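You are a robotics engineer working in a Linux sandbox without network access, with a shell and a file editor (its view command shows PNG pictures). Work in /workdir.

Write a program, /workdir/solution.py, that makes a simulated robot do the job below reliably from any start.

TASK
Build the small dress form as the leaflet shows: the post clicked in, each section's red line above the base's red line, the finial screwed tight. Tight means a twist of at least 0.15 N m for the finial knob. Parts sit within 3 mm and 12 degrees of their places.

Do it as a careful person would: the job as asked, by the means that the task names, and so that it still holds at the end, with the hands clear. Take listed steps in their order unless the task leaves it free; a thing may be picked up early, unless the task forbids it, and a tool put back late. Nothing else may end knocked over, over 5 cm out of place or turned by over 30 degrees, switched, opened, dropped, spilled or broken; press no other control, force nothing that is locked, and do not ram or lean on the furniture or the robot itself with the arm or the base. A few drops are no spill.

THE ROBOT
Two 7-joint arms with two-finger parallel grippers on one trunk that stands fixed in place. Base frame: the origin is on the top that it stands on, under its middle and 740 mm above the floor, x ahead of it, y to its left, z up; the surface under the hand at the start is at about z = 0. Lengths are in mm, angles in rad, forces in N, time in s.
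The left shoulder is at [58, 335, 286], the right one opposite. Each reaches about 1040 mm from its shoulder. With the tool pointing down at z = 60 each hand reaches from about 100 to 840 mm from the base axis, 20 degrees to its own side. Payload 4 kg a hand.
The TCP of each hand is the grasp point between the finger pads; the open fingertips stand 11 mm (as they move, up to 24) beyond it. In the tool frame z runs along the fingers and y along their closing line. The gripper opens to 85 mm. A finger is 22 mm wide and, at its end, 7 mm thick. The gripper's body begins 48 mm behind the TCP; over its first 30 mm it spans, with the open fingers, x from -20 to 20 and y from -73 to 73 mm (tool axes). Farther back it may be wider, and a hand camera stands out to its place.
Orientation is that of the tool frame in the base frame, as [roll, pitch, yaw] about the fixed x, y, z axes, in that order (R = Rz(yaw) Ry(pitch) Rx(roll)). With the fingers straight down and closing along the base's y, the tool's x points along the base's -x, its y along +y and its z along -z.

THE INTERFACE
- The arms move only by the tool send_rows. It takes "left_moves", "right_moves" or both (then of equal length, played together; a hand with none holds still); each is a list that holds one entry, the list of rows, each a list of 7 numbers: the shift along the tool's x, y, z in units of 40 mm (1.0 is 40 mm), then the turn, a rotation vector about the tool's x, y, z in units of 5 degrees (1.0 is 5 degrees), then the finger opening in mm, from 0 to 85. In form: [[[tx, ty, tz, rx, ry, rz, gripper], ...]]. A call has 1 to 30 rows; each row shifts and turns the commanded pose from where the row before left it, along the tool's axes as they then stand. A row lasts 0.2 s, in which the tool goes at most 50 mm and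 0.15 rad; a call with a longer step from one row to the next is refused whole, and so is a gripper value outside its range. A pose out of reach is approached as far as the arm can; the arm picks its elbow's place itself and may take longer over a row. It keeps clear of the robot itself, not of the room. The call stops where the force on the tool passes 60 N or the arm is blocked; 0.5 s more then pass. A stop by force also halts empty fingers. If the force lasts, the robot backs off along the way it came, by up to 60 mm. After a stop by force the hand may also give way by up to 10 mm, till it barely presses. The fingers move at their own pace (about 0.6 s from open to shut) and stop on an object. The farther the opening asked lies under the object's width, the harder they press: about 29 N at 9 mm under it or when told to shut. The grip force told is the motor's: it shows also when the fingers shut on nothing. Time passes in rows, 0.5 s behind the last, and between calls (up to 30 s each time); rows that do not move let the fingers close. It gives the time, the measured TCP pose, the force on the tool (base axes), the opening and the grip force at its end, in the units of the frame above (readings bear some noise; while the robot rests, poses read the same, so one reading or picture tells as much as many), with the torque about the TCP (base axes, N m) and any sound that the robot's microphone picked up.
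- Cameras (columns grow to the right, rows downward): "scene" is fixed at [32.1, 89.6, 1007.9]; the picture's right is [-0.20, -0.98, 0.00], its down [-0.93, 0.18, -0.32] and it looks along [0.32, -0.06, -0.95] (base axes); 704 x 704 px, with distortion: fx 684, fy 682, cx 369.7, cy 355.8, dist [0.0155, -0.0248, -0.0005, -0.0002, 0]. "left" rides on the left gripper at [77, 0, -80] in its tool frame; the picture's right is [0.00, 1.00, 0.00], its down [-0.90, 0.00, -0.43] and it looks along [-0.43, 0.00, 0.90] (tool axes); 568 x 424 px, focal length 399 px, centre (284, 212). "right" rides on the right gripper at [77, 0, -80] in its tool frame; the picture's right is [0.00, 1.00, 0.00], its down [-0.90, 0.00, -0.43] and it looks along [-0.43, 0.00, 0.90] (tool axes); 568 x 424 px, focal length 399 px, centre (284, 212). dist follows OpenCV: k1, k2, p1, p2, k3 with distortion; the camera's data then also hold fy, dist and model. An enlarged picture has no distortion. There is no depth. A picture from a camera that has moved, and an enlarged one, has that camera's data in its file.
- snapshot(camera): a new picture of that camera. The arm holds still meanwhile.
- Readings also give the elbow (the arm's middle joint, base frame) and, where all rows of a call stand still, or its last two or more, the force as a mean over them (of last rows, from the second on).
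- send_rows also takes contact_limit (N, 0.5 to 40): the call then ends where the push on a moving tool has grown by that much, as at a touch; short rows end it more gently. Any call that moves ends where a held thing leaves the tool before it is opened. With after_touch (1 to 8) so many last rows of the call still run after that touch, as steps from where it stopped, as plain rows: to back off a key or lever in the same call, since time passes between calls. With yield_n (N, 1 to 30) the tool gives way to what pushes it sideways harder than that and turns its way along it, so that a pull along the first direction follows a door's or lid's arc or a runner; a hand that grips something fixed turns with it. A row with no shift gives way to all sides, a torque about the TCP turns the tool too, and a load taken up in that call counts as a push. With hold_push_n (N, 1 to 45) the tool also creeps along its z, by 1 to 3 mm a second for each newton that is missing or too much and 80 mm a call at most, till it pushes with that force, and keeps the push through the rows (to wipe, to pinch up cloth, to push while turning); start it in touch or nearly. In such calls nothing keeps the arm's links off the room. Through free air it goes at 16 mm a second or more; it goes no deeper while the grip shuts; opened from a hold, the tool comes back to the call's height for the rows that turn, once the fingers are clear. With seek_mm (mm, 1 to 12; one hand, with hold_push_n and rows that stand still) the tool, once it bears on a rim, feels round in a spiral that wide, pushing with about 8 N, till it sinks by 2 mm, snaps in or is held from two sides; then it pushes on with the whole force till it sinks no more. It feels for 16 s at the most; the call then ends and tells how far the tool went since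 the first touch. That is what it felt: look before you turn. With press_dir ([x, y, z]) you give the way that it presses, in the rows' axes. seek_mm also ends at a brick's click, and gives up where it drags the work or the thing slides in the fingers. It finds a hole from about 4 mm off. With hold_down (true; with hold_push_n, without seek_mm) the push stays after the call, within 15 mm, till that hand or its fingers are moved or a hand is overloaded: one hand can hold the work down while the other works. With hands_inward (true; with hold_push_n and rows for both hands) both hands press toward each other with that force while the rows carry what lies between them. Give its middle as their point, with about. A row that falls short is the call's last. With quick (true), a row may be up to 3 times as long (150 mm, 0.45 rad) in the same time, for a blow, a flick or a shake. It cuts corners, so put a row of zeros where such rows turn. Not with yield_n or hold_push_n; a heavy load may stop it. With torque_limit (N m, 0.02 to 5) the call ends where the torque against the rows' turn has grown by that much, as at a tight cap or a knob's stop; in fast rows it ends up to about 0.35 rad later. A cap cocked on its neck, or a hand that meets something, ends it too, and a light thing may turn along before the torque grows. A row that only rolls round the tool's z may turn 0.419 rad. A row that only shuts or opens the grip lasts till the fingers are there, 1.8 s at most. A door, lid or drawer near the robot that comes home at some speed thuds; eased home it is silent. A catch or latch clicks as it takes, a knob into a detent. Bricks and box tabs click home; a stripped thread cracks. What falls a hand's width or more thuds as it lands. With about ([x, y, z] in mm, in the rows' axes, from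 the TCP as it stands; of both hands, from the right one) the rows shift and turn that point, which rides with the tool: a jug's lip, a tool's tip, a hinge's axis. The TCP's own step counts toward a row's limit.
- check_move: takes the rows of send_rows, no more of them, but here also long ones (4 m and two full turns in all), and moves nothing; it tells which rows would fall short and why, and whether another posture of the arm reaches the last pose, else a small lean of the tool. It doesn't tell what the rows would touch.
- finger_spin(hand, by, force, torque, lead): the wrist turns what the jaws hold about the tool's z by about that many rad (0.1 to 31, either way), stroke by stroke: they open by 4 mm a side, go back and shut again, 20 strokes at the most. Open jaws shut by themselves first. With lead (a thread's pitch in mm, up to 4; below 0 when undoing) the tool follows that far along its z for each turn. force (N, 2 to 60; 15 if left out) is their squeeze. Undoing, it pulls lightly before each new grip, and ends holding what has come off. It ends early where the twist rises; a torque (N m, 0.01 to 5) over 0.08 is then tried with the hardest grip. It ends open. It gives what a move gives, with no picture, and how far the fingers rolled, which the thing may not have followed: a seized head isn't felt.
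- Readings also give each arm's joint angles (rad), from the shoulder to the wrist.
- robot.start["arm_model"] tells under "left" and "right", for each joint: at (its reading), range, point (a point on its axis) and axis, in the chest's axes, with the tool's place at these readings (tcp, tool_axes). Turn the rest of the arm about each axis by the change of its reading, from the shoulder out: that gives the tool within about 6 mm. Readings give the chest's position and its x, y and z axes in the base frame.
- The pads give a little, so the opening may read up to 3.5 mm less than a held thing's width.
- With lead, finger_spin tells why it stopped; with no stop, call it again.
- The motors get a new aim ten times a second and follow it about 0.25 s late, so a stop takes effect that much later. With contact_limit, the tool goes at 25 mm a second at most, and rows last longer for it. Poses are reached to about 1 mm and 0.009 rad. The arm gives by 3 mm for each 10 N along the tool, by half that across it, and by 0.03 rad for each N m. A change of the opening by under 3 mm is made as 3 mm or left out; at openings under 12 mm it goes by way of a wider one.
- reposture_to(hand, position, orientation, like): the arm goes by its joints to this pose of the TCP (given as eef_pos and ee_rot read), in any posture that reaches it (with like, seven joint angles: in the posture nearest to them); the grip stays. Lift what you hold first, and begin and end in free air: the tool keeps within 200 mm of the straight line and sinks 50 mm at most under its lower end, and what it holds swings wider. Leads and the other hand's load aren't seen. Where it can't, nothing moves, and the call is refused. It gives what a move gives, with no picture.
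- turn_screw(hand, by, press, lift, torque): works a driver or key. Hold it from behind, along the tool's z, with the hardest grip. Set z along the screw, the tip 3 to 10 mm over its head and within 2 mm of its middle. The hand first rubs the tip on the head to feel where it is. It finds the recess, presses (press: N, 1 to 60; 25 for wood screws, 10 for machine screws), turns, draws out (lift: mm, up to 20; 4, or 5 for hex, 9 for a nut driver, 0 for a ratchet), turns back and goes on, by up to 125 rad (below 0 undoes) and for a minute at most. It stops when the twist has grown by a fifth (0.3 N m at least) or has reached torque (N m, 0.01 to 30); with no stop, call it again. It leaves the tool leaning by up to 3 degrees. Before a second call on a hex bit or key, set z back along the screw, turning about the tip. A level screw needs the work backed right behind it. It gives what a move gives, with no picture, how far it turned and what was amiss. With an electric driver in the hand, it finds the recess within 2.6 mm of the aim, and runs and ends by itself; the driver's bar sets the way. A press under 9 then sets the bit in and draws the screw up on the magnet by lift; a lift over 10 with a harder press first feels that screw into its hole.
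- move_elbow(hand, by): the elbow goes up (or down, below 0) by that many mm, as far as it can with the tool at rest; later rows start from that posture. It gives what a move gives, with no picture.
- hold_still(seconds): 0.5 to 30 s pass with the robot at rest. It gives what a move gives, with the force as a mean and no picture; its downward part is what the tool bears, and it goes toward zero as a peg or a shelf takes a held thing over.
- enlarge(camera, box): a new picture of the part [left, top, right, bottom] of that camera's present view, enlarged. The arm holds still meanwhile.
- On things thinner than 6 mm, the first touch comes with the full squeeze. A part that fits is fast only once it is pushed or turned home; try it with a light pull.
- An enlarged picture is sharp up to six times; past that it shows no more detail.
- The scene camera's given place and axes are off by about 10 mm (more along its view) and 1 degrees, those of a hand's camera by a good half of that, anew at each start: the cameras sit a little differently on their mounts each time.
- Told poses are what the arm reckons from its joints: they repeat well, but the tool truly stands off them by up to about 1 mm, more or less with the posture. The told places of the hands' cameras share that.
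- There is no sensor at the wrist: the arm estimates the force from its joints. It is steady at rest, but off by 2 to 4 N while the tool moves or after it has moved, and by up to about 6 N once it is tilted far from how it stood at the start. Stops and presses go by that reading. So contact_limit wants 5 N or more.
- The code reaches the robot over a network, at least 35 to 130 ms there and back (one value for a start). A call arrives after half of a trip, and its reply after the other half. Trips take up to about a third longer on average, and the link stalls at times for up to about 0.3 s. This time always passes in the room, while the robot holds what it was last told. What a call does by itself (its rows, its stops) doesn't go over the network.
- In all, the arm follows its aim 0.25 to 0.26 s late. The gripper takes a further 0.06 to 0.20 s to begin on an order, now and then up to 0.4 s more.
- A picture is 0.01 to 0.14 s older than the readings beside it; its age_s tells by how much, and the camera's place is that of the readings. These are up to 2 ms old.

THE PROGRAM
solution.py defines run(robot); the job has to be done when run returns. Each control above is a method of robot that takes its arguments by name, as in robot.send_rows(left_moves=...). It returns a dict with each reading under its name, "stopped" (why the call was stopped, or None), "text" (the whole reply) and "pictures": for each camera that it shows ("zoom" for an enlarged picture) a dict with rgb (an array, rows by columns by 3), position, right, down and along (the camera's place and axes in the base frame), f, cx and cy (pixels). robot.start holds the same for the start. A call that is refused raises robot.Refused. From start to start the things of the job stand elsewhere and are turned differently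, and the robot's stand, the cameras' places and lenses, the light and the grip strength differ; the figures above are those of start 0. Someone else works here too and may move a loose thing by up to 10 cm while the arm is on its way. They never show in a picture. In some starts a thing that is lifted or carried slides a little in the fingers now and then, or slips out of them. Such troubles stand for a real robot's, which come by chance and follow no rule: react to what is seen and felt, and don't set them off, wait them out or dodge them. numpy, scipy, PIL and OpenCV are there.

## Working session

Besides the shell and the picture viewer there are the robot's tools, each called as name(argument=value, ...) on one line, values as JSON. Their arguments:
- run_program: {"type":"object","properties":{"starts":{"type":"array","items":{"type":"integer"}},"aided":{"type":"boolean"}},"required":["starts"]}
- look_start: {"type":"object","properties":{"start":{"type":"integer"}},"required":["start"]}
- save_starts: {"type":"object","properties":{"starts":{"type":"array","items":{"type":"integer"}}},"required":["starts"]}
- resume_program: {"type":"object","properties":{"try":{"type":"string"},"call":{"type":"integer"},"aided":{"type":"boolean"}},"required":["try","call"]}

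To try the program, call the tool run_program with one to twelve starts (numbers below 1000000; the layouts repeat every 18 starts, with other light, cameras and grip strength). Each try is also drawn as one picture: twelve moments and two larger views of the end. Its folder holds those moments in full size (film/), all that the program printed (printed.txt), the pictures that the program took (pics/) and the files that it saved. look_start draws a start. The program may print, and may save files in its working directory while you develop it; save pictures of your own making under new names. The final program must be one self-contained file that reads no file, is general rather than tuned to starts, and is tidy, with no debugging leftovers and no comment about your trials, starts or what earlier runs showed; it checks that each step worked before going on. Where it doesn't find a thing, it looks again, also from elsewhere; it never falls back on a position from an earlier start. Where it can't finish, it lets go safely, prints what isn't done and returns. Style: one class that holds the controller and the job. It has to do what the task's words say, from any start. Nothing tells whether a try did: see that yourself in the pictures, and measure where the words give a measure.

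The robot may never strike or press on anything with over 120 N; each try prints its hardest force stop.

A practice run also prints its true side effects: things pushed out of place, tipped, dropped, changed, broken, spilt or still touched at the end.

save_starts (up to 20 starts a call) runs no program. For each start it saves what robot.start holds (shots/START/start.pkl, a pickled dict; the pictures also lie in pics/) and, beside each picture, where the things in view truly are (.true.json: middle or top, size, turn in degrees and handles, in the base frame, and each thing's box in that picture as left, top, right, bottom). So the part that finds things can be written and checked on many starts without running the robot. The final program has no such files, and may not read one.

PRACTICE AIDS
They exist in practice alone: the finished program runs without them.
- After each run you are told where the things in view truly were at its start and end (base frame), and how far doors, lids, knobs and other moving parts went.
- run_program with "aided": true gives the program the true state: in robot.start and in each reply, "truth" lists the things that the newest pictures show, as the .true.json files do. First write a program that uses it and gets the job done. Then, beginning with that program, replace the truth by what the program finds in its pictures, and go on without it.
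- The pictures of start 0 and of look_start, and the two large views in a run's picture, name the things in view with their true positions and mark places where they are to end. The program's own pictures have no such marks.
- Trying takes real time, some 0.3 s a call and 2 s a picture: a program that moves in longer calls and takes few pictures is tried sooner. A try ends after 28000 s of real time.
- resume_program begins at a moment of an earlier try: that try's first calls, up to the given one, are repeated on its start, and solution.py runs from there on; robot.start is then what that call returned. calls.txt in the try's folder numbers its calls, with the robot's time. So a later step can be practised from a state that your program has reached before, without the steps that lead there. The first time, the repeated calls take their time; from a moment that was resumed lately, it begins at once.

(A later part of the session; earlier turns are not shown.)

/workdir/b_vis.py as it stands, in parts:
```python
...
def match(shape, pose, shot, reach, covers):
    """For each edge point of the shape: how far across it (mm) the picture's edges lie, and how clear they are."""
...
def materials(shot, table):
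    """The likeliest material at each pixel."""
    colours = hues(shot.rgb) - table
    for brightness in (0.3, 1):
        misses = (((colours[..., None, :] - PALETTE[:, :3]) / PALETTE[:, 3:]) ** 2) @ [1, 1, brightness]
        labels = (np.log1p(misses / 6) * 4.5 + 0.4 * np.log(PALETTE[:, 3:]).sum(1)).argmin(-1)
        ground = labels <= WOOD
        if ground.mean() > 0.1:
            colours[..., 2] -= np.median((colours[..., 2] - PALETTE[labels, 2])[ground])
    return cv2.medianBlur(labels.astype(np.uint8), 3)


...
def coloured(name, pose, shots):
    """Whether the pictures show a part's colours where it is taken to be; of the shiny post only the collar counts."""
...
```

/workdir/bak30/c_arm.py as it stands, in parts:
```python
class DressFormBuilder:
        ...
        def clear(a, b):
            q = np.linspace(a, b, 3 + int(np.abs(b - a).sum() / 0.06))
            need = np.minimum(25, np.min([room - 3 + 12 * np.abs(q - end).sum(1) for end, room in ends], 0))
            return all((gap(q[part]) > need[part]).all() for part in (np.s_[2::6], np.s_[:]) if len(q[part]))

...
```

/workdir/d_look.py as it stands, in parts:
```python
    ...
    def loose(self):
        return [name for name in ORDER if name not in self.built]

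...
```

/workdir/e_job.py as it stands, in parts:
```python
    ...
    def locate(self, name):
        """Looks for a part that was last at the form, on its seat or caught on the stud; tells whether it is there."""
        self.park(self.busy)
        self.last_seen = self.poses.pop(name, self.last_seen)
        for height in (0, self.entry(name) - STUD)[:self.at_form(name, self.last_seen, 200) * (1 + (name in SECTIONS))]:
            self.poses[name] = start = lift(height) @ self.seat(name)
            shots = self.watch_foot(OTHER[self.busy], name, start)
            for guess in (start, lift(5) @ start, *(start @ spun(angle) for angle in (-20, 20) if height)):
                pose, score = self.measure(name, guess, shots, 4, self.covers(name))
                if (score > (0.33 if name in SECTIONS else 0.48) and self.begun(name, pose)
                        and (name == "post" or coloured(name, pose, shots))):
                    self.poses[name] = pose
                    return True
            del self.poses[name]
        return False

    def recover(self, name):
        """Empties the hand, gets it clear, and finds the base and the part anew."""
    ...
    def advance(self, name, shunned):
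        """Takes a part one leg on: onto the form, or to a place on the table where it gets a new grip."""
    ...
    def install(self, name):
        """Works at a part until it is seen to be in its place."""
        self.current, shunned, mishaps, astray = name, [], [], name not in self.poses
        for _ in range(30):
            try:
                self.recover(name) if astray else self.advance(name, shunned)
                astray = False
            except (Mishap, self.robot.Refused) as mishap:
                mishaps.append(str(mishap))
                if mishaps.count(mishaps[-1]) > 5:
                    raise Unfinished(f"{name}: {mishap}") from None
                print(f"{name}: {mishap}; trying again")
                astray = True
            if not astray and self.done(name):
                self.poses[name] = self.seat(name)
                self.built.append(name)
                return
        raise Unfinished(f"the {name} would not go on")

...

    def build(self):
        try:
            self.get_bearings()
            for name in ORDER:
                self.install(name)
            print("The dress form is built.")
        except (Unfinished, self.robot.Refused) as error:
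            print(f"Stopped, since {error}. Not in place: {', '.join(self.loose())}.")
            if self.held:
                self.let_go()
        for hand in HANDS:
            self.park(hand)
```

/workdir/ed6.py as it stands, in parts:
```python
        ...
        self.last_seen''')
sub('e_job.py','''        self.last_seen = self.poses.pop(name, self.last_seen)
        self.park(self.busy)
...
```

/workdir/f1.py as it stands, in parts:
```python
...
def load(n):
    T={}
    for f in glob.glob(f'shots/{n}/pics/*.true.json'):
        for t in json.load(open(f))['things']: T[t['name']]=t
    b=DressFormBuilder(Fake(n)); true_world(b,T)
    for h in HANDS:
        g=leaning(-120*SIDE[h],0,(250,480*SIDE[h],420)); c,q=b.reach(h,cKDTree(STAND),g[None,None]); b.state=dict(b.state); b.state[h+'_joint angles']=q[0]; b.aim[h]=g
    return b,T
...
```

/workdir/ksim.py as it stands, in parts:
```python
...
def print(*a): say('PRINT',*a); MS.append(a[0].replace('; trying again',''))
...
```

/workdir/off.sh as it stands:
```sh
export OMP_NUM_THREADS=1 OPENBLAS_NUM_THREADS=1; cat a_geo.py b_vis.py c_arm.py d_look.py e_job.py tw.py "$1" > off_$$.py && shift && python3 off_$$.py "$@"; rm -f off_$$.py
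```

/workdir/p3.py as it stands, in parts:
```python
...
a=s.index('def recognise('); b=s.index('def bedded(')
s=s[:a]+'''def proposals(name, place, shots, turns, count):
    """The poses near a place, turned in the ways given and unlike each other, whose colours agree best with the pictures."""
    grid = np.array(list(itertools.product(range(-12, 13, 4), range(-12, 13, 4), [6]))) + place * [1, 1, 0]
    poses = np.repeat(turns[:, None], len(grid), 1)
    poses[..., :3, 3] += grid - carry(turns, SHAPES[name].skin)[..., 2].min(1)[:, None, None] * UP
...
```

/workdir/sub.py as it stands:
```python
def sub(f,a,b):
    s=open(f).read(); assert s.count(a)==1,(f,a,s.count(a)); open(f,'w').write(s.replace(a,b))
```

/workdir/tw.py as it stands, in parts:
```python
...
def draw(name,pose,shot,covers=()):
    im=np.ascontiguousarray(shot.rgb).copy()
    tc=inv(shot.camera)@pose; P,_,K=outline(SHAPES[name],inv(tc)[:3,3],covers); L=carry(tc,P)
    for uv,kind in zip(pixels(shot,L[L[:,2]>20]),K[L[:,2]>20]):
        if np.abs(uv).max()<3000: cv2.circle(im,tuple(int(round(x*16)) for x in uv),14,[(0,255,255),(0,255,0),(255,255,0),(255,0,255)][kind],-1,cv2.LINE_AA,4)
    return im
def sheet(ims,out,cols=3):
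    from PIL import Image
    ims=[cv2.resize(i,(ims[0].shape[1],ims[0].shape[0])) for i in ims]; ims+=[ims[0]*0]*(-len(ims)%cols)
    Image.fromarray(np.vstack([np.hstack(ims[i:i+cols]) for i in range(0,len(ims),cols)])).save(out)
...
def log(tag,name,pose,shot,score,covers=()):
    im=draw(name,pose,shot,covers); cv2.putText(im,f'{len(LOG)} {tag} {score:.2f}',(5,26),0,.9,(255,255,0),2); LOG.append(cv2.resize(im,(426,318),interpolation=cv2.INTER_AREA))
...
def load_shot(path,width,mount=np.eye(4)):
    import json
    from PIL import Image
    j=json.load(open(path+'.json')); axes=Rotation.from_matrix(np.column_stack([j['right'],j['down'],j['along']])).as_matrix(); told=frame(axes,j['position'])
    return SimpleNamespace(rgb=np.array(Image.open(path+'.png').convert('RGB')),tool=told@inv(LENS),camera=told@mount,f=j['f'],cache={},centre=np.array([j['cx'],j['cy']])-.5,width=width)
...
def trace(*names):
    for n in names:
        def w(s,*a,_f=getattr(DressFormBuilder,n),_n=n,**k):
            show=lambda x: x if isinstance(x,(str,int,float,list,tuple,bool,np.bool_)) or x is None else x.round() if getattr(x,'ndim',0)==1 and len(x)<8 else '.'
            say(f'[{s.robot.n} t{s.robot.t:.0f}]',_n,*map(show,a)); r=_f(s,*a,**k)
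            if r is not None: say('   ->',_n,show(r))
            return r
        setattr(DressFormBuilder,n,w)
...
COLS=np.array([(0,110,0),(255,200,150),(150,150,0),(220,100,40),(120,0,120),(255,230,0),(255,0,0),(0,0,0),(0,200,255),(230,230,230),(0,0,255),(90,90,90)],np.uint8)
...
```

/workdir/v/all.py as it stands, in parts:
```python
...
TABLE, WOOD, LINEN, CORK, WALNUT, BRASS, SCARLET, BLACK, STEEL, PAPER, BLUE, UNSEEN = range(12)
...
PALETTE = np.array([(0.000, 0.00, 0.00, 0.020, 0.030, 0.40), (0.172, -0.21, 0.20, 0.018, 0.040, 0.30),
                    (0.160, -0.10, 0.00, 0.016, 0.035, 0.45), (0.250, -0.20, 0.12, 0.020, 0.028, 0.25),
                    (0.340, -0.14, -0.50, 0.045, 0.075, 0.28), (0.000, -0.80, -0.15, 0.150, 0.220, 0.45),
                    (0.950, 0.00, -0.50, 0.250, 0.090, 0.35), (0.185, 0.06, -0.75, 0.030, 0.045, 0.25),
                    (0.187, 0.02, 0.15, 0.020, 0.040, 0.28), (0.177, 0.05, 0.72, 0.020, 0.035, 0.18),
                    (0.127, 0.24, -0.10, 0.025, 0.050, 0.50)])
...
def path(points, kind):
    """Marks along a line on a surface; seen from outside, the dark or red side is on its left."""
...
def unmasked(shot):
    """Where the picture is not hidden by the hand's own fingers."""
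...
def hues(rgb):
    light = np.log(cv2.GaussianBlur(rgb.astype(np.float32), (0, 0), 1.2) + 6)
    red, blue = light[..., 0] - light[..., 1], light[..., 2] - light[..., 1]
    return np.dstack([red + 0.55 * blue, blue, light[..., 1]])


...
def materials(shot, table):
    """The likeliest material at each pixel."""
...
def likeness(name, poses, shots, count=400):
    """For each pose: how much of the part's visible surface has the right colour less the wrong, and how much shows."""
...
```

```bash
cd /workdir; ls runs/049_start73/pics | awk -F_ '$1>=205 && $1<=240' | grep png; cat > f33.py <<'EOF'
import glob,sys
st=pickle.load(open('runs/049_start73/state_waist.pkl','rb'))
fs=[f[:-4] for f in sorted(glob.glob('runs/049_start73/pics/*.png')) if 205<=int(f.split('/')[-1][:3])<=240]
ims=[]
for f in fs:
    for hand in ('right',):
        sh=load_shot(f,85,st['mounts'][hand]); sh.labels=np.where(unmasked(sh),materials(sh,st['table'][hand]),UNSEEN)
        print(f,likeness('hip',st['poses']['hip'][None],[sh],1500))
        ims+=[draw('hip',st['poses']['hip'],sh),COLS[sh.labels]]
sheet([cv2.resize(i,(426,318)) for i in ims],'v/a.png',4)
EOF
sh off.sh f33.py
```

```text
218_zoom.png
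222_zoom.png
228_zoom.png
231_zoom.png
runs/049_start73/pics/218_zoom (array([-79.17]), array([201.69]))
runs/049_start73/pics/222_zoom (array([-144.65]), array([193.53]))
runs/049_start73/pics/228_zoom (array([-61.71]), array([201.53]))
runs/049_start73/pics/231_zoom (array([-140.49]), array([193.75]))
```

View /workdir/v/a.png

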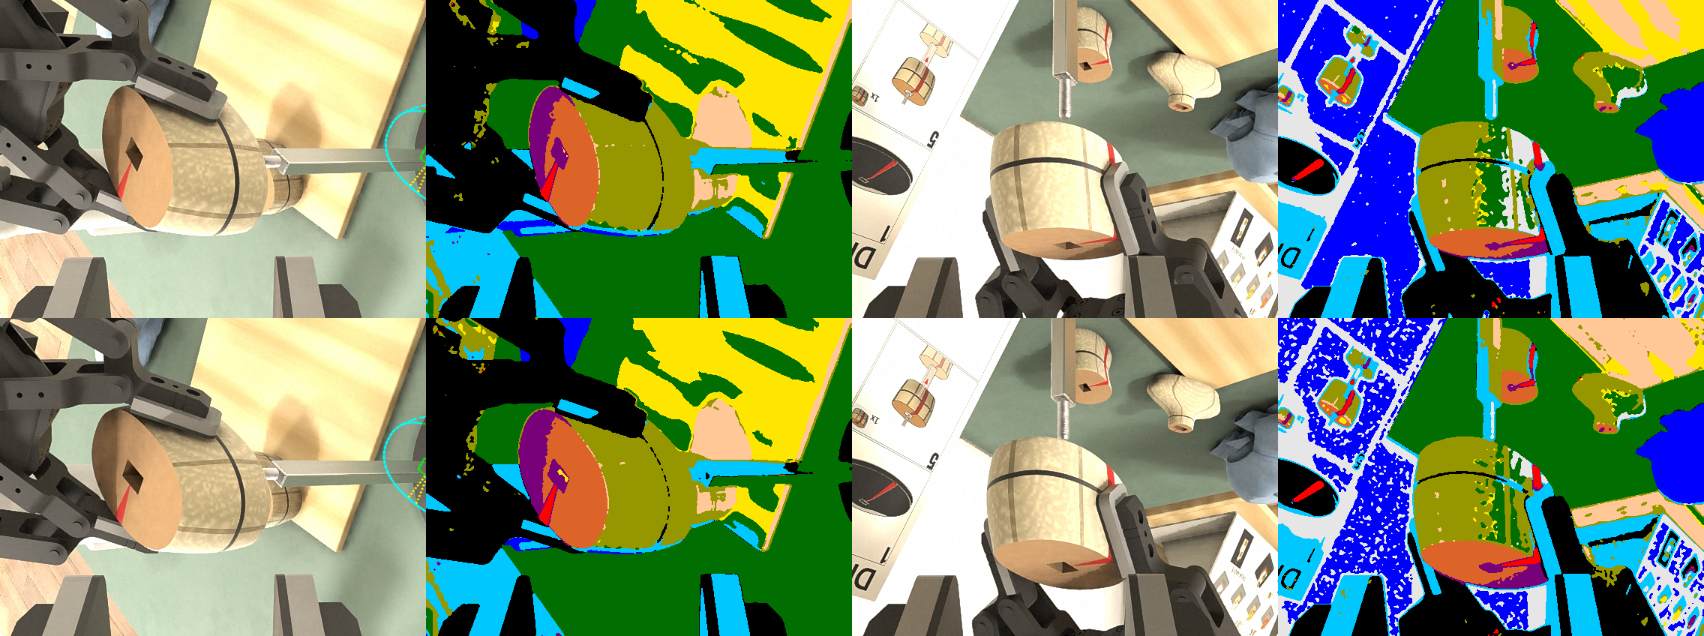

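```bash
cd /workdir; sed -i 's/205<=int/240<=int/; s/\[:3\])<=240/[:3])<=285/' f33.py; sh off.sh f33.py
```

```text
runs/049_start73/pics/249_zoom (array([37.59]), array([181.95]))
runs/049_start73/pics/252_zoom (array([9.49]), array([226.68]))
runs/049_start73/pics/254_zoom (array([-18.96]), array([220.14]))
runs/049_start73/pics/259_zoom (array([92.39]), array([203.32]))
runs/049_start73/pics/266_zoom (array([3.07]), array([175.14]))
runs/049_start73/pics/270_zoom (array([72.94]), array([225.46]))
runs/049_start73/pics/277_zoom (array([89.53]), array([181.86]))
runs/049_start73/pics/280_zoom (array([15.]), array([226.67]))
```

View /workdir/v/a.png

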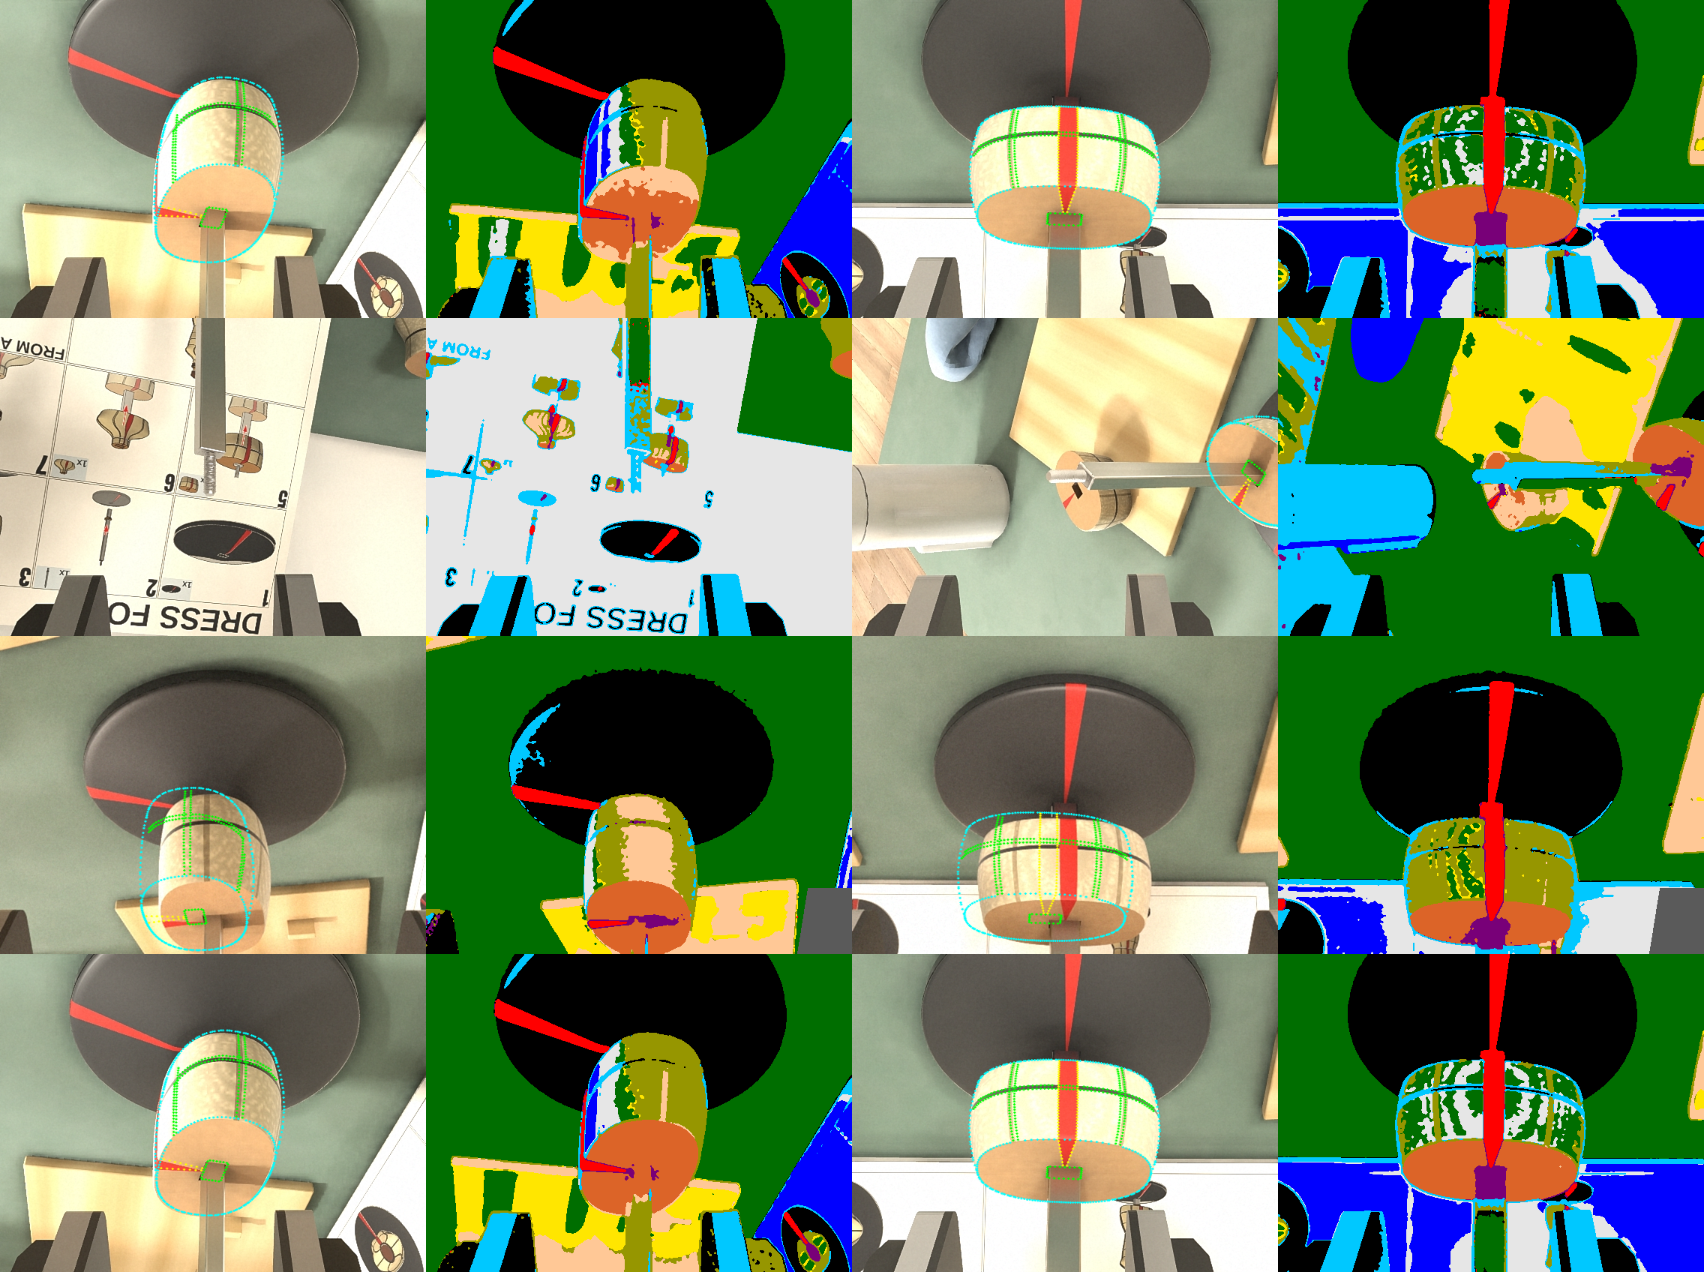

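```bash
cd /workdir; cat > f34.py <<'EOF'
import glob,os
from PIL import Image
for d in sorted(glob.glob('runs/04[149]_start*')):
    fs=sorted(glob.glob(d+'/pics/*.png'),key=lambda f:int(os.path.basename(f).split('_')[0]))
    if len(fs)<30: continue
    fr=np.array([(np.array(Image.open(f).convert('RGB'))[::4,::4].max(2)>252).mean() for f in fs])
    wide=np.array(['zoom' not in f and 'scene' not in f for f in fs]); n=np.arange(len(fs))
    print(d[5:],len(fs),'wide',fr[wide].round(2)[:10],'survey zoom max',fr[(~wide)&(n>18)&(n<40)].max().round(2),'later max',fr[(~wide)&(n>40)].max().round(2),'mean',fr[(~wide)&(n>40)].mean().round(3))
EOF
sh off.sh f34.py
```

```text
041_start41 156 wide [0.   0.   0.   0.   0.   0.04 0.   0.   0.   0.  ] survey zoom max 0.17 later max 0.21 mean 0.026
041_start42 222 wide [0. 0. 0. 0. 0. 0. 0. 0. 0. 0.] survey zoom max 0.01 later max 0.05 mean 0.002
041_start45 185 wide [0.   0.   0.   0.   0.   0.01 0.   0.   0.   0.  ] survey zoom max 0.05 later max 0.15 mean 0.003
041_start46 292 wide [0.   0.   0.   0.   0.   0.   0.   0.01 0.   0.  ] survey zoom max 0.02 later max 0.09 mean 0.005
041_start48 144 wide [0. 0. 0. 0. 0. 0. 0. 0. 0. 0.] survey zoom max 0.07 later max 0.17 mean 0.025
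041_start49 123 wide [0.   0.   0.   0.   0.   0.   0.01 0.   0.   0.  ] survey zoom max 0.11 later max 0.3 mean 0.04
041_start50 135 wide [0.   0.   0.01 0.   0.02 0.01 0.   0.05 0.05 0.01] survey zoom max 0.07 later max 0.18 mean 0.033
041_start51 534 wide [0.   0.   0.   0.   0.   0.1  0.03 0.02 0.   0.  ] survey zoom max 0.14 later max 0.68 mean 0.07
041_start52 144 wide [0.   0.   0.   0.   0.   0.   0.   0.   0.03 0.02] survey zoom max 0.03 later max 0.18 mean 0.016
041_start53 131 wide [0. 0. 0. 0. 0. 0. 0. 0. 0. 0.] survey zoom max 0.03 later max 0.12 mean 0.012
041_start54 123 wide [0.   0.   0.   0.   0.04 0.   0.   0.   0.   0.  ] survey zoom max 0.07 later max 0.15 mean 0.012
041_start57 187 wide [0. 0. 0. 0. 0. 0. 0. 0. 0. 0.] survey zoom max 0.03 later max 0.09 mean 0.004
044_start55 152 wide [0.   0.   0.07 0.   0.   0.09 0.02 0.06 0.04 0.  ] survey zoom max 0.26 later max 0.36 mean 0.073
044_start56 119 wide [0.   0.   0.   0.   0.   0.02 0.   0.   0.04 0.  ] survey zoom max 0.11 later max 0.18 mean 0.039
044_start58 187 wide [0. 0. 0. 0. 0. 0. 0. 0. 0. 0.] survey zoom max 0.04 later max 0.16 mean 0.019
044_start59 143 wide [0. 0. 0. 0. 0. 0. 0. 0. 0. 0.] survey zoom max 0.08 later max 0.08 mean 0.009
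044_start60 152 wide [0. 0. 0. 0. 0. 0. 0. 0. 0. 0.] survey zoom max 0.03 later max 0.1 mean 0.009
044_start62 206 wide [0. 0. 0. 0. 0. 0. 0. 0. 0. 0.] survey zoom max 0.03 later max 0.13 mean 0.009
044_start63 123 wide [0. 0. 0. 0. 0. 0. 0. 0. 0. 0.] survey zoom max 0.0 later max 0.03 mean 0.001
044_start64 172 wide [0.   0.   0.02 0.   0.   0.04 0.04 0.06 0.   0.  ] survey zoom max 0.16 later max 0.32 mean 0.034
044_start65 125 wide [0. 0. 0. 0. 0. 0. 0. 0. 0. 0.] survey zoom max 0.0 later max 0.07 mean 0.004
044_start66 162 wide [0.   0.   0.04 0.   0.05 0.08 0.03 0.   0.   0.02] survey zoom max 0.27 later max 0.37 mean 0.053
044_start67 141 wide [0.   0.   0.03 0.   0.   0.   0.   0.   0.   0.  ] survey zoom max 0.08 later max 0.12 mean 0.005
044_start68 137 wide [0.   0.   0.   0.   0.   0.   0.02 0.02 0.   0.  ] survey zoom max 0.06 later max 0.16 mean 0.018
049_start69 127 wide [0. 0. 0. 0. 0. 0. 0. 0. 0. 0.] survey zoom max 0.03 later max 0.14 mean 0.018
049_start70 115 wide [0. 0. 0. 0. 0. 0. 0. 0. 0. 0.] survey zoom max 0.01 later max 0.12 mean 0.016
049_start71 252 wide [0.06 0.   0.   0.   0.   0.01 0.03 0.07 0.   0.  ] survey zoom max 0.05 later max 0.12 mean 0.012
049_start72 125 wide [0. 0. 0. 0. 0. 0. 0. 0. 0. 0.] survey zoom max 0.04 later max 0.1 mean 0.012
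049_start73 144 wide [0.05 0.21 0.07 0.09 0.13 0.07 0.02 0.06 0.13 0.04] survey zoom max 0.3 later max 0.5 mean 0.208
049_start74 222 wide [0.   0.   0.01 0.   0.   0.04 0.   0.   0.   0.  ] survey zoom max 0.06 later max 0.22 mean 0.035
049_start75 172 wide [0. 0. 0. 0. 0. 0. 0. 0. 0. 0.] survey zoom max 0.25 later max 0.35 mean 0.066
049_start76 141 wide [0.   0.   0.01 0.   0.   0.   0.03 0.01 0.   0.  ] survey zoom max 0.05 later max 0.16 mean 0.022
049_start77 151 wide [0. 0. 0. 0. 0. 0. 0. 0. 0. 0.] survey zoom max 0.08 later max 0.12 mean 0.004
049_start78 134 wide [0. 0. 0. 0. 0. 0. 0. 0. 0. 0.] survey zoom max 0.04 later max 0.08 mean 0.003
049_start79 141 wide [0.   0.   0.04 0.   0.   0.   0.   0.   0.   0.  ] survey zoom max 0.14 later max 0.18 mean 0.021
049_start80 127 wide [0. 0. 0. 0. 0. 0. 0. 0. 0. 0.] survey zoom max 0.0 later max 0.12 mean 0.006
```

```bash
cd /workdir; cat > f35.py <<'EOF'
import glob,os,sys
def materials2(shot, table):
    colours, glare = hues(shot.rgb) - table, cv2.blur(shot.rgb, (3, 3)) > 249
    for brightness in (0.3, 1):
        gaps = (colours[..., None, :] - PALETTE[:, :3]) / PALETTE[:, 3:]
        gaps[glare[..., None, :] & (gaps * [1, -1, 1] < 0) & [True, True, False]] = 0
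        misses = gaps ** 2 @ [1, 1, brightness]
        labels = (np.log1p(misses / 6) * 4.5 + 0.4 * np.log(PALETTE[:, 3:]).sum(1)).argmin(-1)
        ground = labels <= WOOD
        if ground.mean() > 0.1:
            colours[..., 2] -= np.median((colours[..., 2] - PALETTE[labels, 2])[ground])
    return cv2.medianBlur(labels.astype(np.uint8), 3)
d='runs/'+sys.argv[1]; st=pickle.load(open(d+'/state_waist.pkl','rb'))
fs=[f[:-4] for f in sorted(glob.glob(d+'/pics/*.png'),key=lambda f:int(os.path.basename(f).split('_')[0]))]
fs=[f for f in fs if 'scene' not in f and not os.path.basename(f).startswith('000')]
print([os.path.basename(f) for f in fs[:45]])
ims=[]
for k in sys.argv[2:]:
    k,hand=k.split(':'); f=[f for f in fs if os.path.basename(f).startswith(k)][0]
    sh=load_shot(f,85,st['mounts'][hand])
    ims+=[sh.rgb,COLS[materials(sh,st['table'][hand])],COLS[materials2(sh,st['table'][hand])]]
if ims: sheet([cv2.resize(i,(284,212)) for i in ims],'v/a.png',6)
EOF
sh off.sh f35.py 049_start73
```

```text
['011_left', '016_right', '020_right', '021_zoom', '027_zoom', '029_zoom', '032_zoom', '034_zoom', '037_zoom', '039_zoom', '046_zoom', '049_zoom', '051_zoom', '054_zoom', '056_zoom', '059_zoom', '064_left', '065_zoom', '066_zoom', '067_zoom', '068_zoom', '069_zoom', '072_left', '073_zoom', '074_zoom', '075_zoom', '076_zoom', '080_left', '081_zoom', '082_zoom', '083_zoom', '084_zoom', '085_zoom', '090_right', '091_zoom', '092_zoom', '093_zoom', '096_right', '097_zoom', '098_zoom', '099_zoom', '102_right', '104_zoom', '105_zoom', '106_zoom']
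```

```bash
cd /workdir; sh off.sh f35.py 049_start73 011:left 016:right 020:right 064:left 072:left 080:left 090:right 096:right 065:left 066:left 091:right 092:right 249:right 252:right >/dev/null
```

```text
(no output)
```

View /workdir/v/a.png

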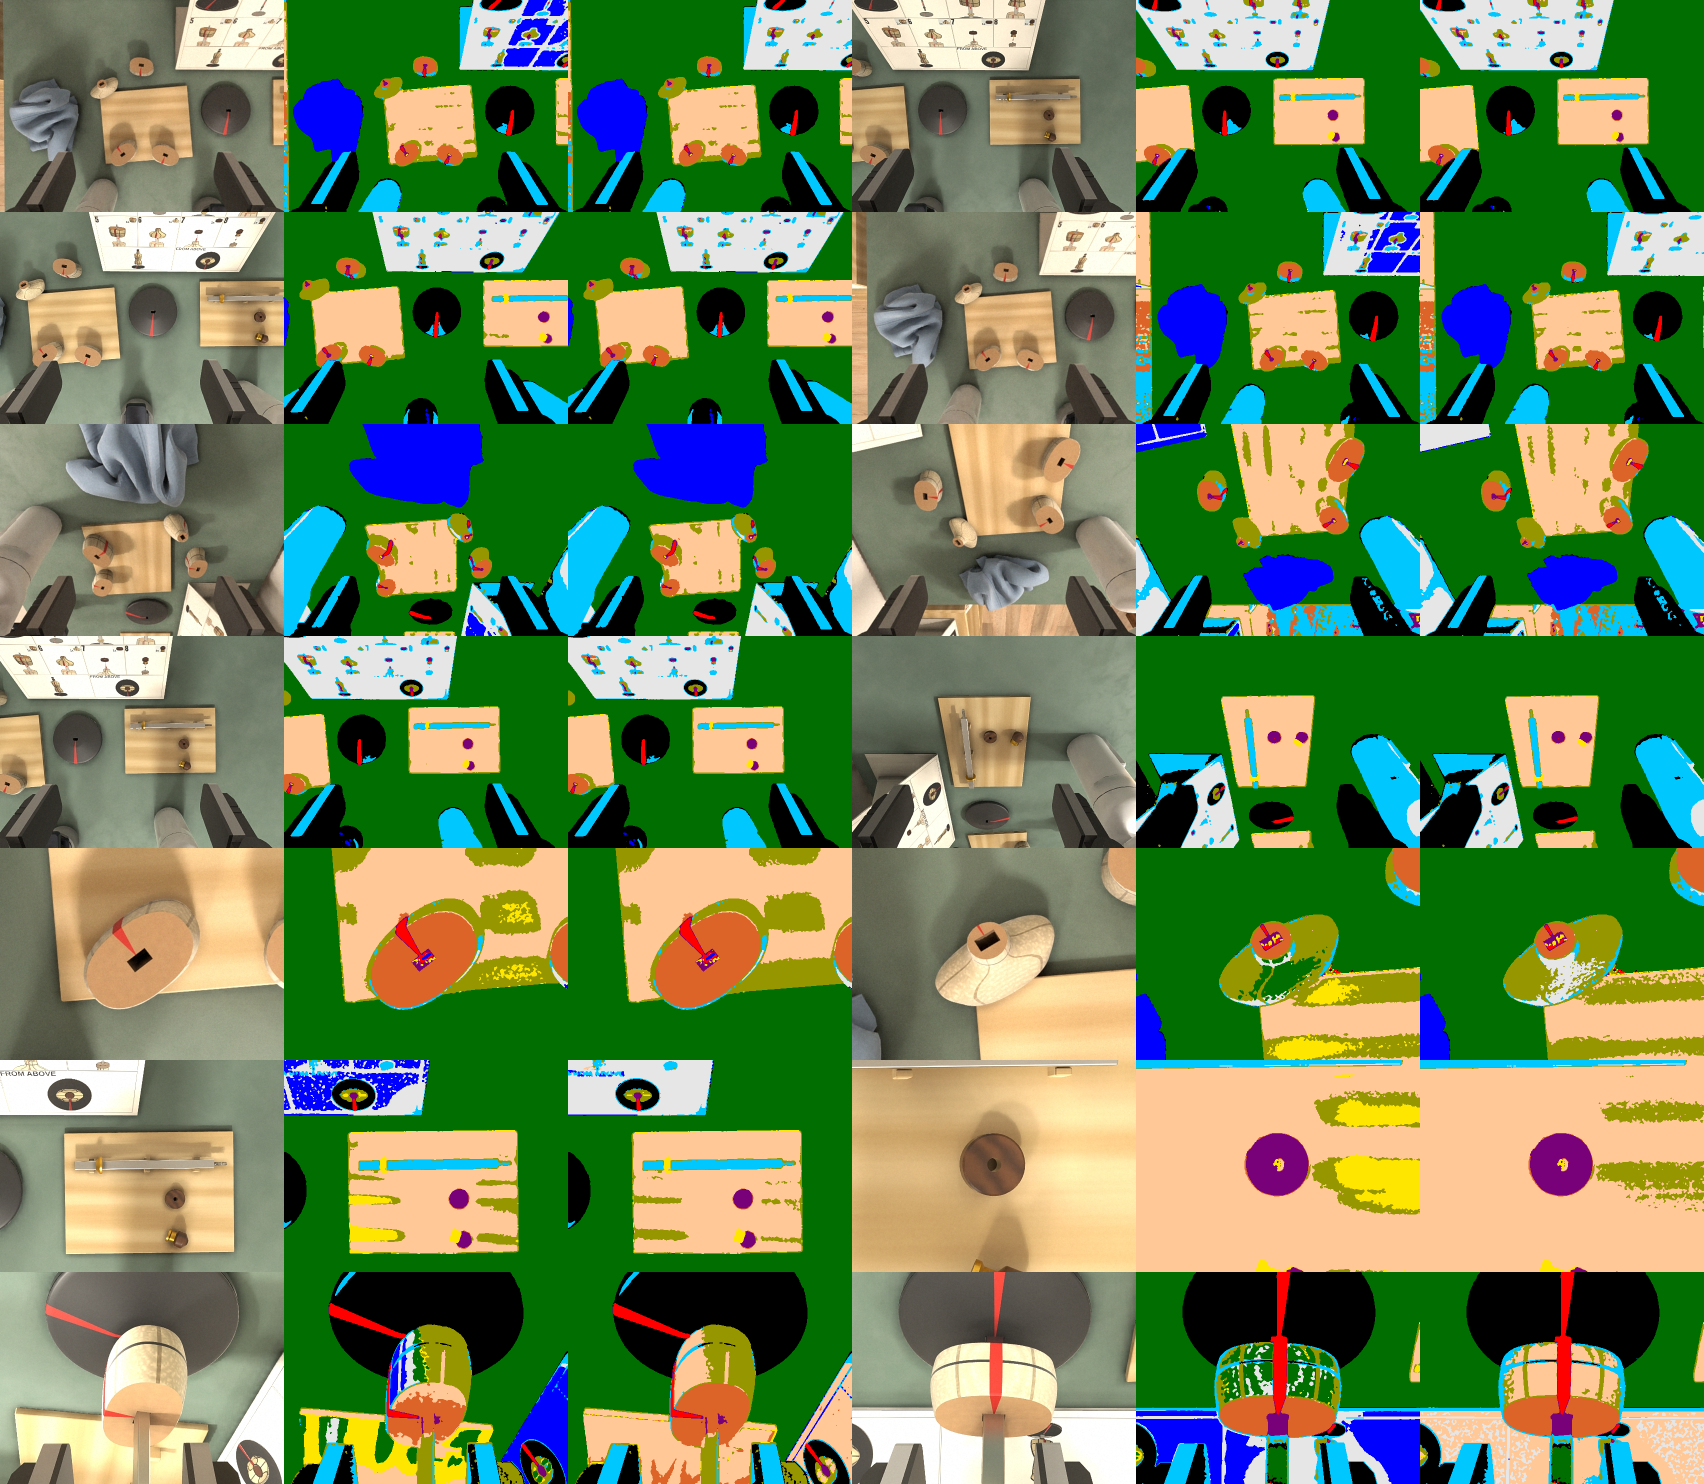

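```bash
cd /workdir; cat > ed8.py <<'EOF'
from sub import sub
sub('b_vis.py','''    """The likeliest material at each pixel."""
    colours = hues(shot.rgb) - table
    for brightness in (0.3, 1):
        misses = (((colours[..., None, :] - PALETTE[:, :3]) / PALETTE[:, 3:]) ** 2) @ [1, 1, brightness]
        labels = (np.log1p(misses / 6) * 4.5 + 0.4 * np.log(PALETTE[:, 3:]).sum(1)).argmin(-1)
''','''    """The likeliest material at each pixel. Glare takes redness away, and where it is white it counts as paper."""
    colours, glare = hues(shot.rgb) - table, cv2.blur(shot.rgb, (3, 3)) > 249
    for brightness in (0.3, 1):
        gaps = (colours[..., None, :] - PALETTE[:, :3]) / PALETTE[:, 3:]
        gaps[glare[..., :1] & (gaps[..., 0] < 0), 0] = 0
        labels = (np.log1p(gaps ** 2 @ [1, 1, brightness] / 6) * 4.5 + 0.4 * np.log(PALETTE[:, 3:]).sum(1)).argmin(-1)
        labels[glare[..., 1]] = PAPER
''')
EOF
python3 ed8.py; sed -i 's/240<=int/240<=int/' f33.py; sh off.sh f33.py; python3 - <<'EOF'
import glob,re,collections
F=collections.defaultdict(list); T=collections.defaultdict(list)
for f in glob.glob('/workdir/runs/0[34]*_start*/trace.txt'):
    cur=[]
    for l in open(f):
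        m=re.match(r'\s+fit \d+ locate (\w+) \d ([\d.]+)',l)
        if m: cur.append((float(m[2]),m[1]))
        if '-> locate' in l:
            if cur:
                s,n=max(cur) if 'False' in l else cur[-1]
                (F if 'False' in l else T)[n].append((s,f.split('/')[3]))
            cur=[]
for n in T: print(n,'TRUE low',[x for x in sorted(T[n])[:4]],'median',sorted(T[n])[len(T[n])//2][0],'\n    FALSE high',sorted(F[n])[-4:])
EOF
```

```text
runs/049_start73/pics/249_zoom (array([105.8]), array([181.95]))
runs/049_start73/pics/252_zoom (array([62.58]), array([226.68]))
runs/049_start73/pics/254_zoom (array([-18.96]), array([220.14]))
runs/049_start73/pics/259_zoom (array([90.55]), array([203.32]))
runs/049_start73/pics/266_zoom (array([12.05]), array([175.14]))
runs/049_start73/pics/270_zoom (array([91.17]), array([225.46]))
runs/049_start73/pics/277_zoom (array([105.38]), array([181.86]))
runs/049_start73/pics/280_zoom (array([50.32]), array([226.67]))
post TRUE low [(0.64, '044_start55'), (0.65, '049_start74'), (0.69, '044_start64'), (0.69, '049_start76')] median 0.76 
    FALSE high [(0.12, '044_start62'), (0.16, '044_start58'), (0.18, '044_start60'), (0.67, '044_start58')]
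hip TRUE low [(0.6, '049_start74'), (0.62, '049_start78'), (0.63, '044_start56'), (0.63, '049_start75')] median 0.73 
    FALSE high [(0.72, '049_start73')]
waist TRUE low [(0.55, '049_start75'), (0.59, '044_start66'), (0.6, '049_start78'), (0.61, '049_start70')] median 0.66 
    FALSE high [(0.12, '049_start74')]
bust TRUE low [(0.53, '049_start75'), (0.61, '049_start77'), (0.63, '044_start55'), (0.63, '044_start64')] median 0.7 
    FALSE high [(0.11, '044_start67')]
shoulder TRUE low [(0.51, '049_start75'), (0.57, '049_start76'), (0.59, '044_start59'), (0.59, '049_start72')] median 0.63 
    FALSE high []
disc TRUE low [(0.65, '049_start74'), (0.66, '042_start51'), (0.68, '044_start55'), (0.68, '044_start56')] median 0.88 
    FALSE high []
finial TRUE low [(0.65, '049_start75'), (0.77, '049_start71'), (0.78, '043_start51'), (0.79, '049_start71')] median 0.87 
    FALSE high [(0.24, '049_start71'), (0.25, '043_start51'), (0.27, '049_start71'), (0.29, '043_start51')]
```

```bash
cd /workdir; cat > ed9.py <<'EOF'
from sub import sub
sub('e_job.py','''(name == "post" or coloured(name, pose, shots))):''','''(name == "post" or score > 0.6 or coloured(name, pose, shots))):''')
sub('e_job.py','''        for _ in range(30):
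            try:
                self.recover(name) if astray else self.advance(name, shunned)
''','''        for _ in range(40):
            try:
                if astray:
                    self.recover(name)
                else:
                    self.advance(name, shunned)
''')
sub('e_job.py','mishaps.count(mishaps[-1]) > 5','mishaps.count(mishaps[-1]) > 7')
sub('e_job.py','''    def build(self):
        try:''','''    def build(self):
        """Does the job, or as much of it as can be done, and leaves the hands empty and clear."""
        try:''')
sub('e_job.py','''        except (Unfinished, self.robot.Refused) as error:
            print(f"Stopped, since {error}. Not in place: {', '.join(self.loose())}.")''','''        except Exception as error:
            print(f"Stopped ({error}). Not in place: {', '.join(self.loose())}.")''')
EOF
python3 ed9.py; awk 'length>120{print FILENAME":"FNR": "$0}' a_geo.py b_vis.py c_arm.py d_look.py e_job.py
```

```text
a_geo.py:174:         return np.select([(abs(x) < 7.5) & (abs(y) < 4.5), abs(x) < -0.15 * y, z % top < 0.01], [BLACK, SCARLET, CORK], LINEN)
a_geo.py:176:     bands = [(266.4, 273.6, RED), (0, 3.8, DARK), (176.2, 180, DARK), *((t - 1.8, t + 1.8, DARK) for t in (60, 120, 240, 300))]
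a_geo.py:186:     "base": loft([(1.2, 73.8), (10, 75), (12.7, 73.4), (28, 22)], lambda x, y, z: np.where(abs(x) < -0.07 * y, SCARLET, BLACK),
a_geo.py:197:     "bust": section(22.6, 1.9, (0, 33.5, 21.6, 24.3, 2.38), (7, 35.3, 22.5, 26, 2.38, 0.3), (14, 36.7, 23.1, 27.7, 2.38, 1.2),
a_geo.py:219:     balls = [(x, side * (half + 4), z, 4) for side in (-1, 1) for x in (-7.5, 0, 7.5) for z in tip - np.arange(4, 38, 8)]
a_geo.py:221:         balls.append((x, side * np.interp(share, (0, 1), (half + 20, 62)), np.interp(share, (0, 1), (tip - 46, -75)), 13))
a_geo.py:222:         balls.append((x, side * np.interp(share, (0, 1), (half + 12, 8)), np.interp(share, (0, 1), (tip - 40, -60)), 12))
a_geo.py:268:         return [(leaning(yaw, lean, UP * z), depth, 0.6 * (lean > 0) + 0.5 * (z > 100) + abs(abs(lean) - 45) / 40 + depth / 3 - 4)
a_geo.py:269:                 for yaw in (0, 90) for z in (80, 160) for lean in (-75, -65, -55, -45, -35, 55, 65, 75, 85) for depth in (13, 22)]
a_geo.py:274:             for lean in (-135, -125, -65, -55, -45, -35, 35, 45, 55, 65, 90, 115, 135) for offset, depth in ((3, 15.3), (0, 18.5))]
a_geo.py:282:             for yaw in (0, 180) for lean in (0, -20, 20, -30, -38, -45, 45, 52, 60, 70) for offset in (0, 8, 16) if lean or not offset]
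a_geo.py:286:     by_the_ends = [(lift(height / 2) @ spun(roll, (1, 0, 0)) @ leaning(yaw, lean, UP * 16 * (name != "shoulder")), 18, 1)
b_vis.py:90:     return np.hstack([across, np.cross(points - shape.middle, across)]), (offsets[2:-2] + fine * step) / scale[:, None], clear
b_vis.py:144:     uv = pixels(shot, carry(inv(shot.camera), points)).round().clip(0, np.array(shot.labels.shape[::-1]) - 1).astype(int)
b_vis.py:183:     """About `count` samples of a part's surface: places, normals, areas, and what each material found there is worth."""
b_vis.py:257:         steps, middle = rng.normal(size=(80, 6)) * size * [1, 1, 1, tilt, tilt, 1 / shape.span], frame(at=carry(pose, shape.middle))
b_vis.py:264:     """The poses near a place, turned in the ways given and unlike each other, whose colours agree best with the pictures."""
b_vis.py:304:         turns, count = [frame(rotation) for rotation in Rotation.random(900, 0).as_matrix()] @ frame(at=-SHAPES[name].middle), 6
c_arm.py:30:         return frame(Rotation.from_euler("xyz", self.state[hand + "_ee_rot"]).as_matrix(), self.state[hand + "_eef_pos"])
c_arm.py:63:             move = ease + (jacobian @ np.linalg.solve(jacobian.transpose(0, 2, 1) @ jacobian + 1e-3 * np.eye(6), rest))[..., 0]
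c_arm.py:108:         """For each route of tool poses: what it costs the arm to follow it from several postures, and those postures."""
c_arm.py:208:         guesses = rng.normal(ends[0] + shares[:, :1] * (ends[picks] - ends[0]), scatter ** 2).clip(low + 0.1, high - 0.1)
c_arm.py:218:         """Picks a goal posture and the postures to pass on the way, so that arm, hand and load stay clear by the margin.
c_arm.py:262:         """Goes from posture `a` to `b`, in parts short enough for the tool to keep a tame course; gently with a load."""
c_arm.py:320:         return SimpleNamespace(rgb=shot["rgb"], tool=self.aim[hand], camera=told @ self.mounts[hand], f=shot["f"], cache={},
d_look.py:39:                 edges = {angle: points[points[:, 0] < np.percentile(points[:, 0], 0.2) + 15] for angle, points in turned.items()}
d_look.py:42:                 sheet = sheet_points((np.percentile(x, 10) - 4, y.min() - 8, 0), (0, np.ptp(y) + 16, 0), (135, 0, 265), 10)
d_look.py:47:         self.room = np.vstack([leaflet, sheet_points((leaflet[:, 0].mean() + 120, -900, 0), (0, 1800, 0), (0, 0, 1000), 20),
d_look.py:48:                                sheet_points((-100, min(leaflet[:, 1].min() - 400, -600), 0), (1000, 0, 0), (0, 0, 1000), 20)])
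d_look.py:56:         nearest = ndimage.distance_transform_edt(self.sightings.sum(0) == 0, return_distances=False, return_indices=True)
d_look.py:61:         cloth = (seen == BLUE).any(0) & np.isin(seen, (BLUE, STEEL, BLACK, UNSEEN)).all(0) & ((seen != UNSEEN).sum(0) > 1)
d_look.py:62:         self.room = np.vstack([self.room, space[np.logical_and.accumulate(ndimage.binary_opening(cloth, np.ones((1, 3, 3))))]])
d_look.py:81:         for yaw, lean, distance in ((150, 25, 400), (150, 0, 270), (90, 0, 270), (30, 0, 270), (-30, 0, 270), (-60, -20, 300)):
d_look.py:114:                         marks.append(SimpleNamespace(kind=kind, place=place, radius=radius, shots=[self.look(hand, place, radius)]))
d_look.py:143:                     for x, y, yaw in ((310, 240, 0), (260, 380, -60), (400, 330, 0), (270, 60, -90), (300, 520, 0), (140, 160, -120))]
d_look.py:146:             stations = [(near, 0), (near, -90 * np.sign(near[1])), *sorted(stations, key=lambda station: norm(near - station[0]))]
e_job.py:28:             first = self.travel(hand, goals, cost + (alike[first] if shots else (alike + cost.min(1)).min(1))[:, None], q)
e_job.py:45:         return self.poses["base"] @ lift(SOCKET_FLOOR + COLLAR * (name != "post") + sum(SHAPES[part].height for part in below))
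e_job.py:63:         """For some free spots, the nearest first: the poses in which a part may be let go there, and which of them fit."""
e_job.py:86:         take, put = (np.hstack([self.rate_grips(hand, name, choice, place @ SYMMETRY[name], *manner)[0].min((1, 2)) for hand in HANDS])
e_job.py:91:                          for balls in (hand_balls(round(grip.width)), hand_balls(round(grip.gape)))] for grip in choice]).any(1)
e_job.py:99:                 onward = np.minimum.reduceat((lifting + finish[:, None, None]).min(0), firsts, axis=1)[:, states] + risks + detours
e_job.py:117:                     table[hold, spot, some] = self.rate_grips(hand, name, [choice[i]], places[spot, some], 60, False, 3)[0][0].min(1)
e_job.py:171:         self.held = SimpleNamespace(hand=hand, name=name, grip=grip, width=width, origin=pose, pose=inv(self.aim[hand]) @ pose)
e_job.py:211:             (cost,), (q,) = self.rate_grips(held.hand, held.name, [grip], lift(spare) @ places, rise - spare, False, caution)
e_job.py:252:         costs = np.hstack([np.inf if self.begun(held.name, held.origin) else 0, (2 * fits + layings(held.name)[2])[fits]])
e_job.py:264:             cost = (norm(ends[1][:2, 3] - (340, 0)) / 40 - np.minimum(self.hand_gap(tree, np.array(ends), part_balls(name)), 80).sum() / 10
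e_job.py:301:         """Feels round for the way in; tells whether the part is still in line, as a small one may swing in the fingers."""
e_job.py:314:         found, score = fit(anchor, pose, shots, (4, 4, 1, 0.05, 0.05, 0.3), (8, 5, 3, 2, 1.5, 1, 1), self.covers(anchor))
```

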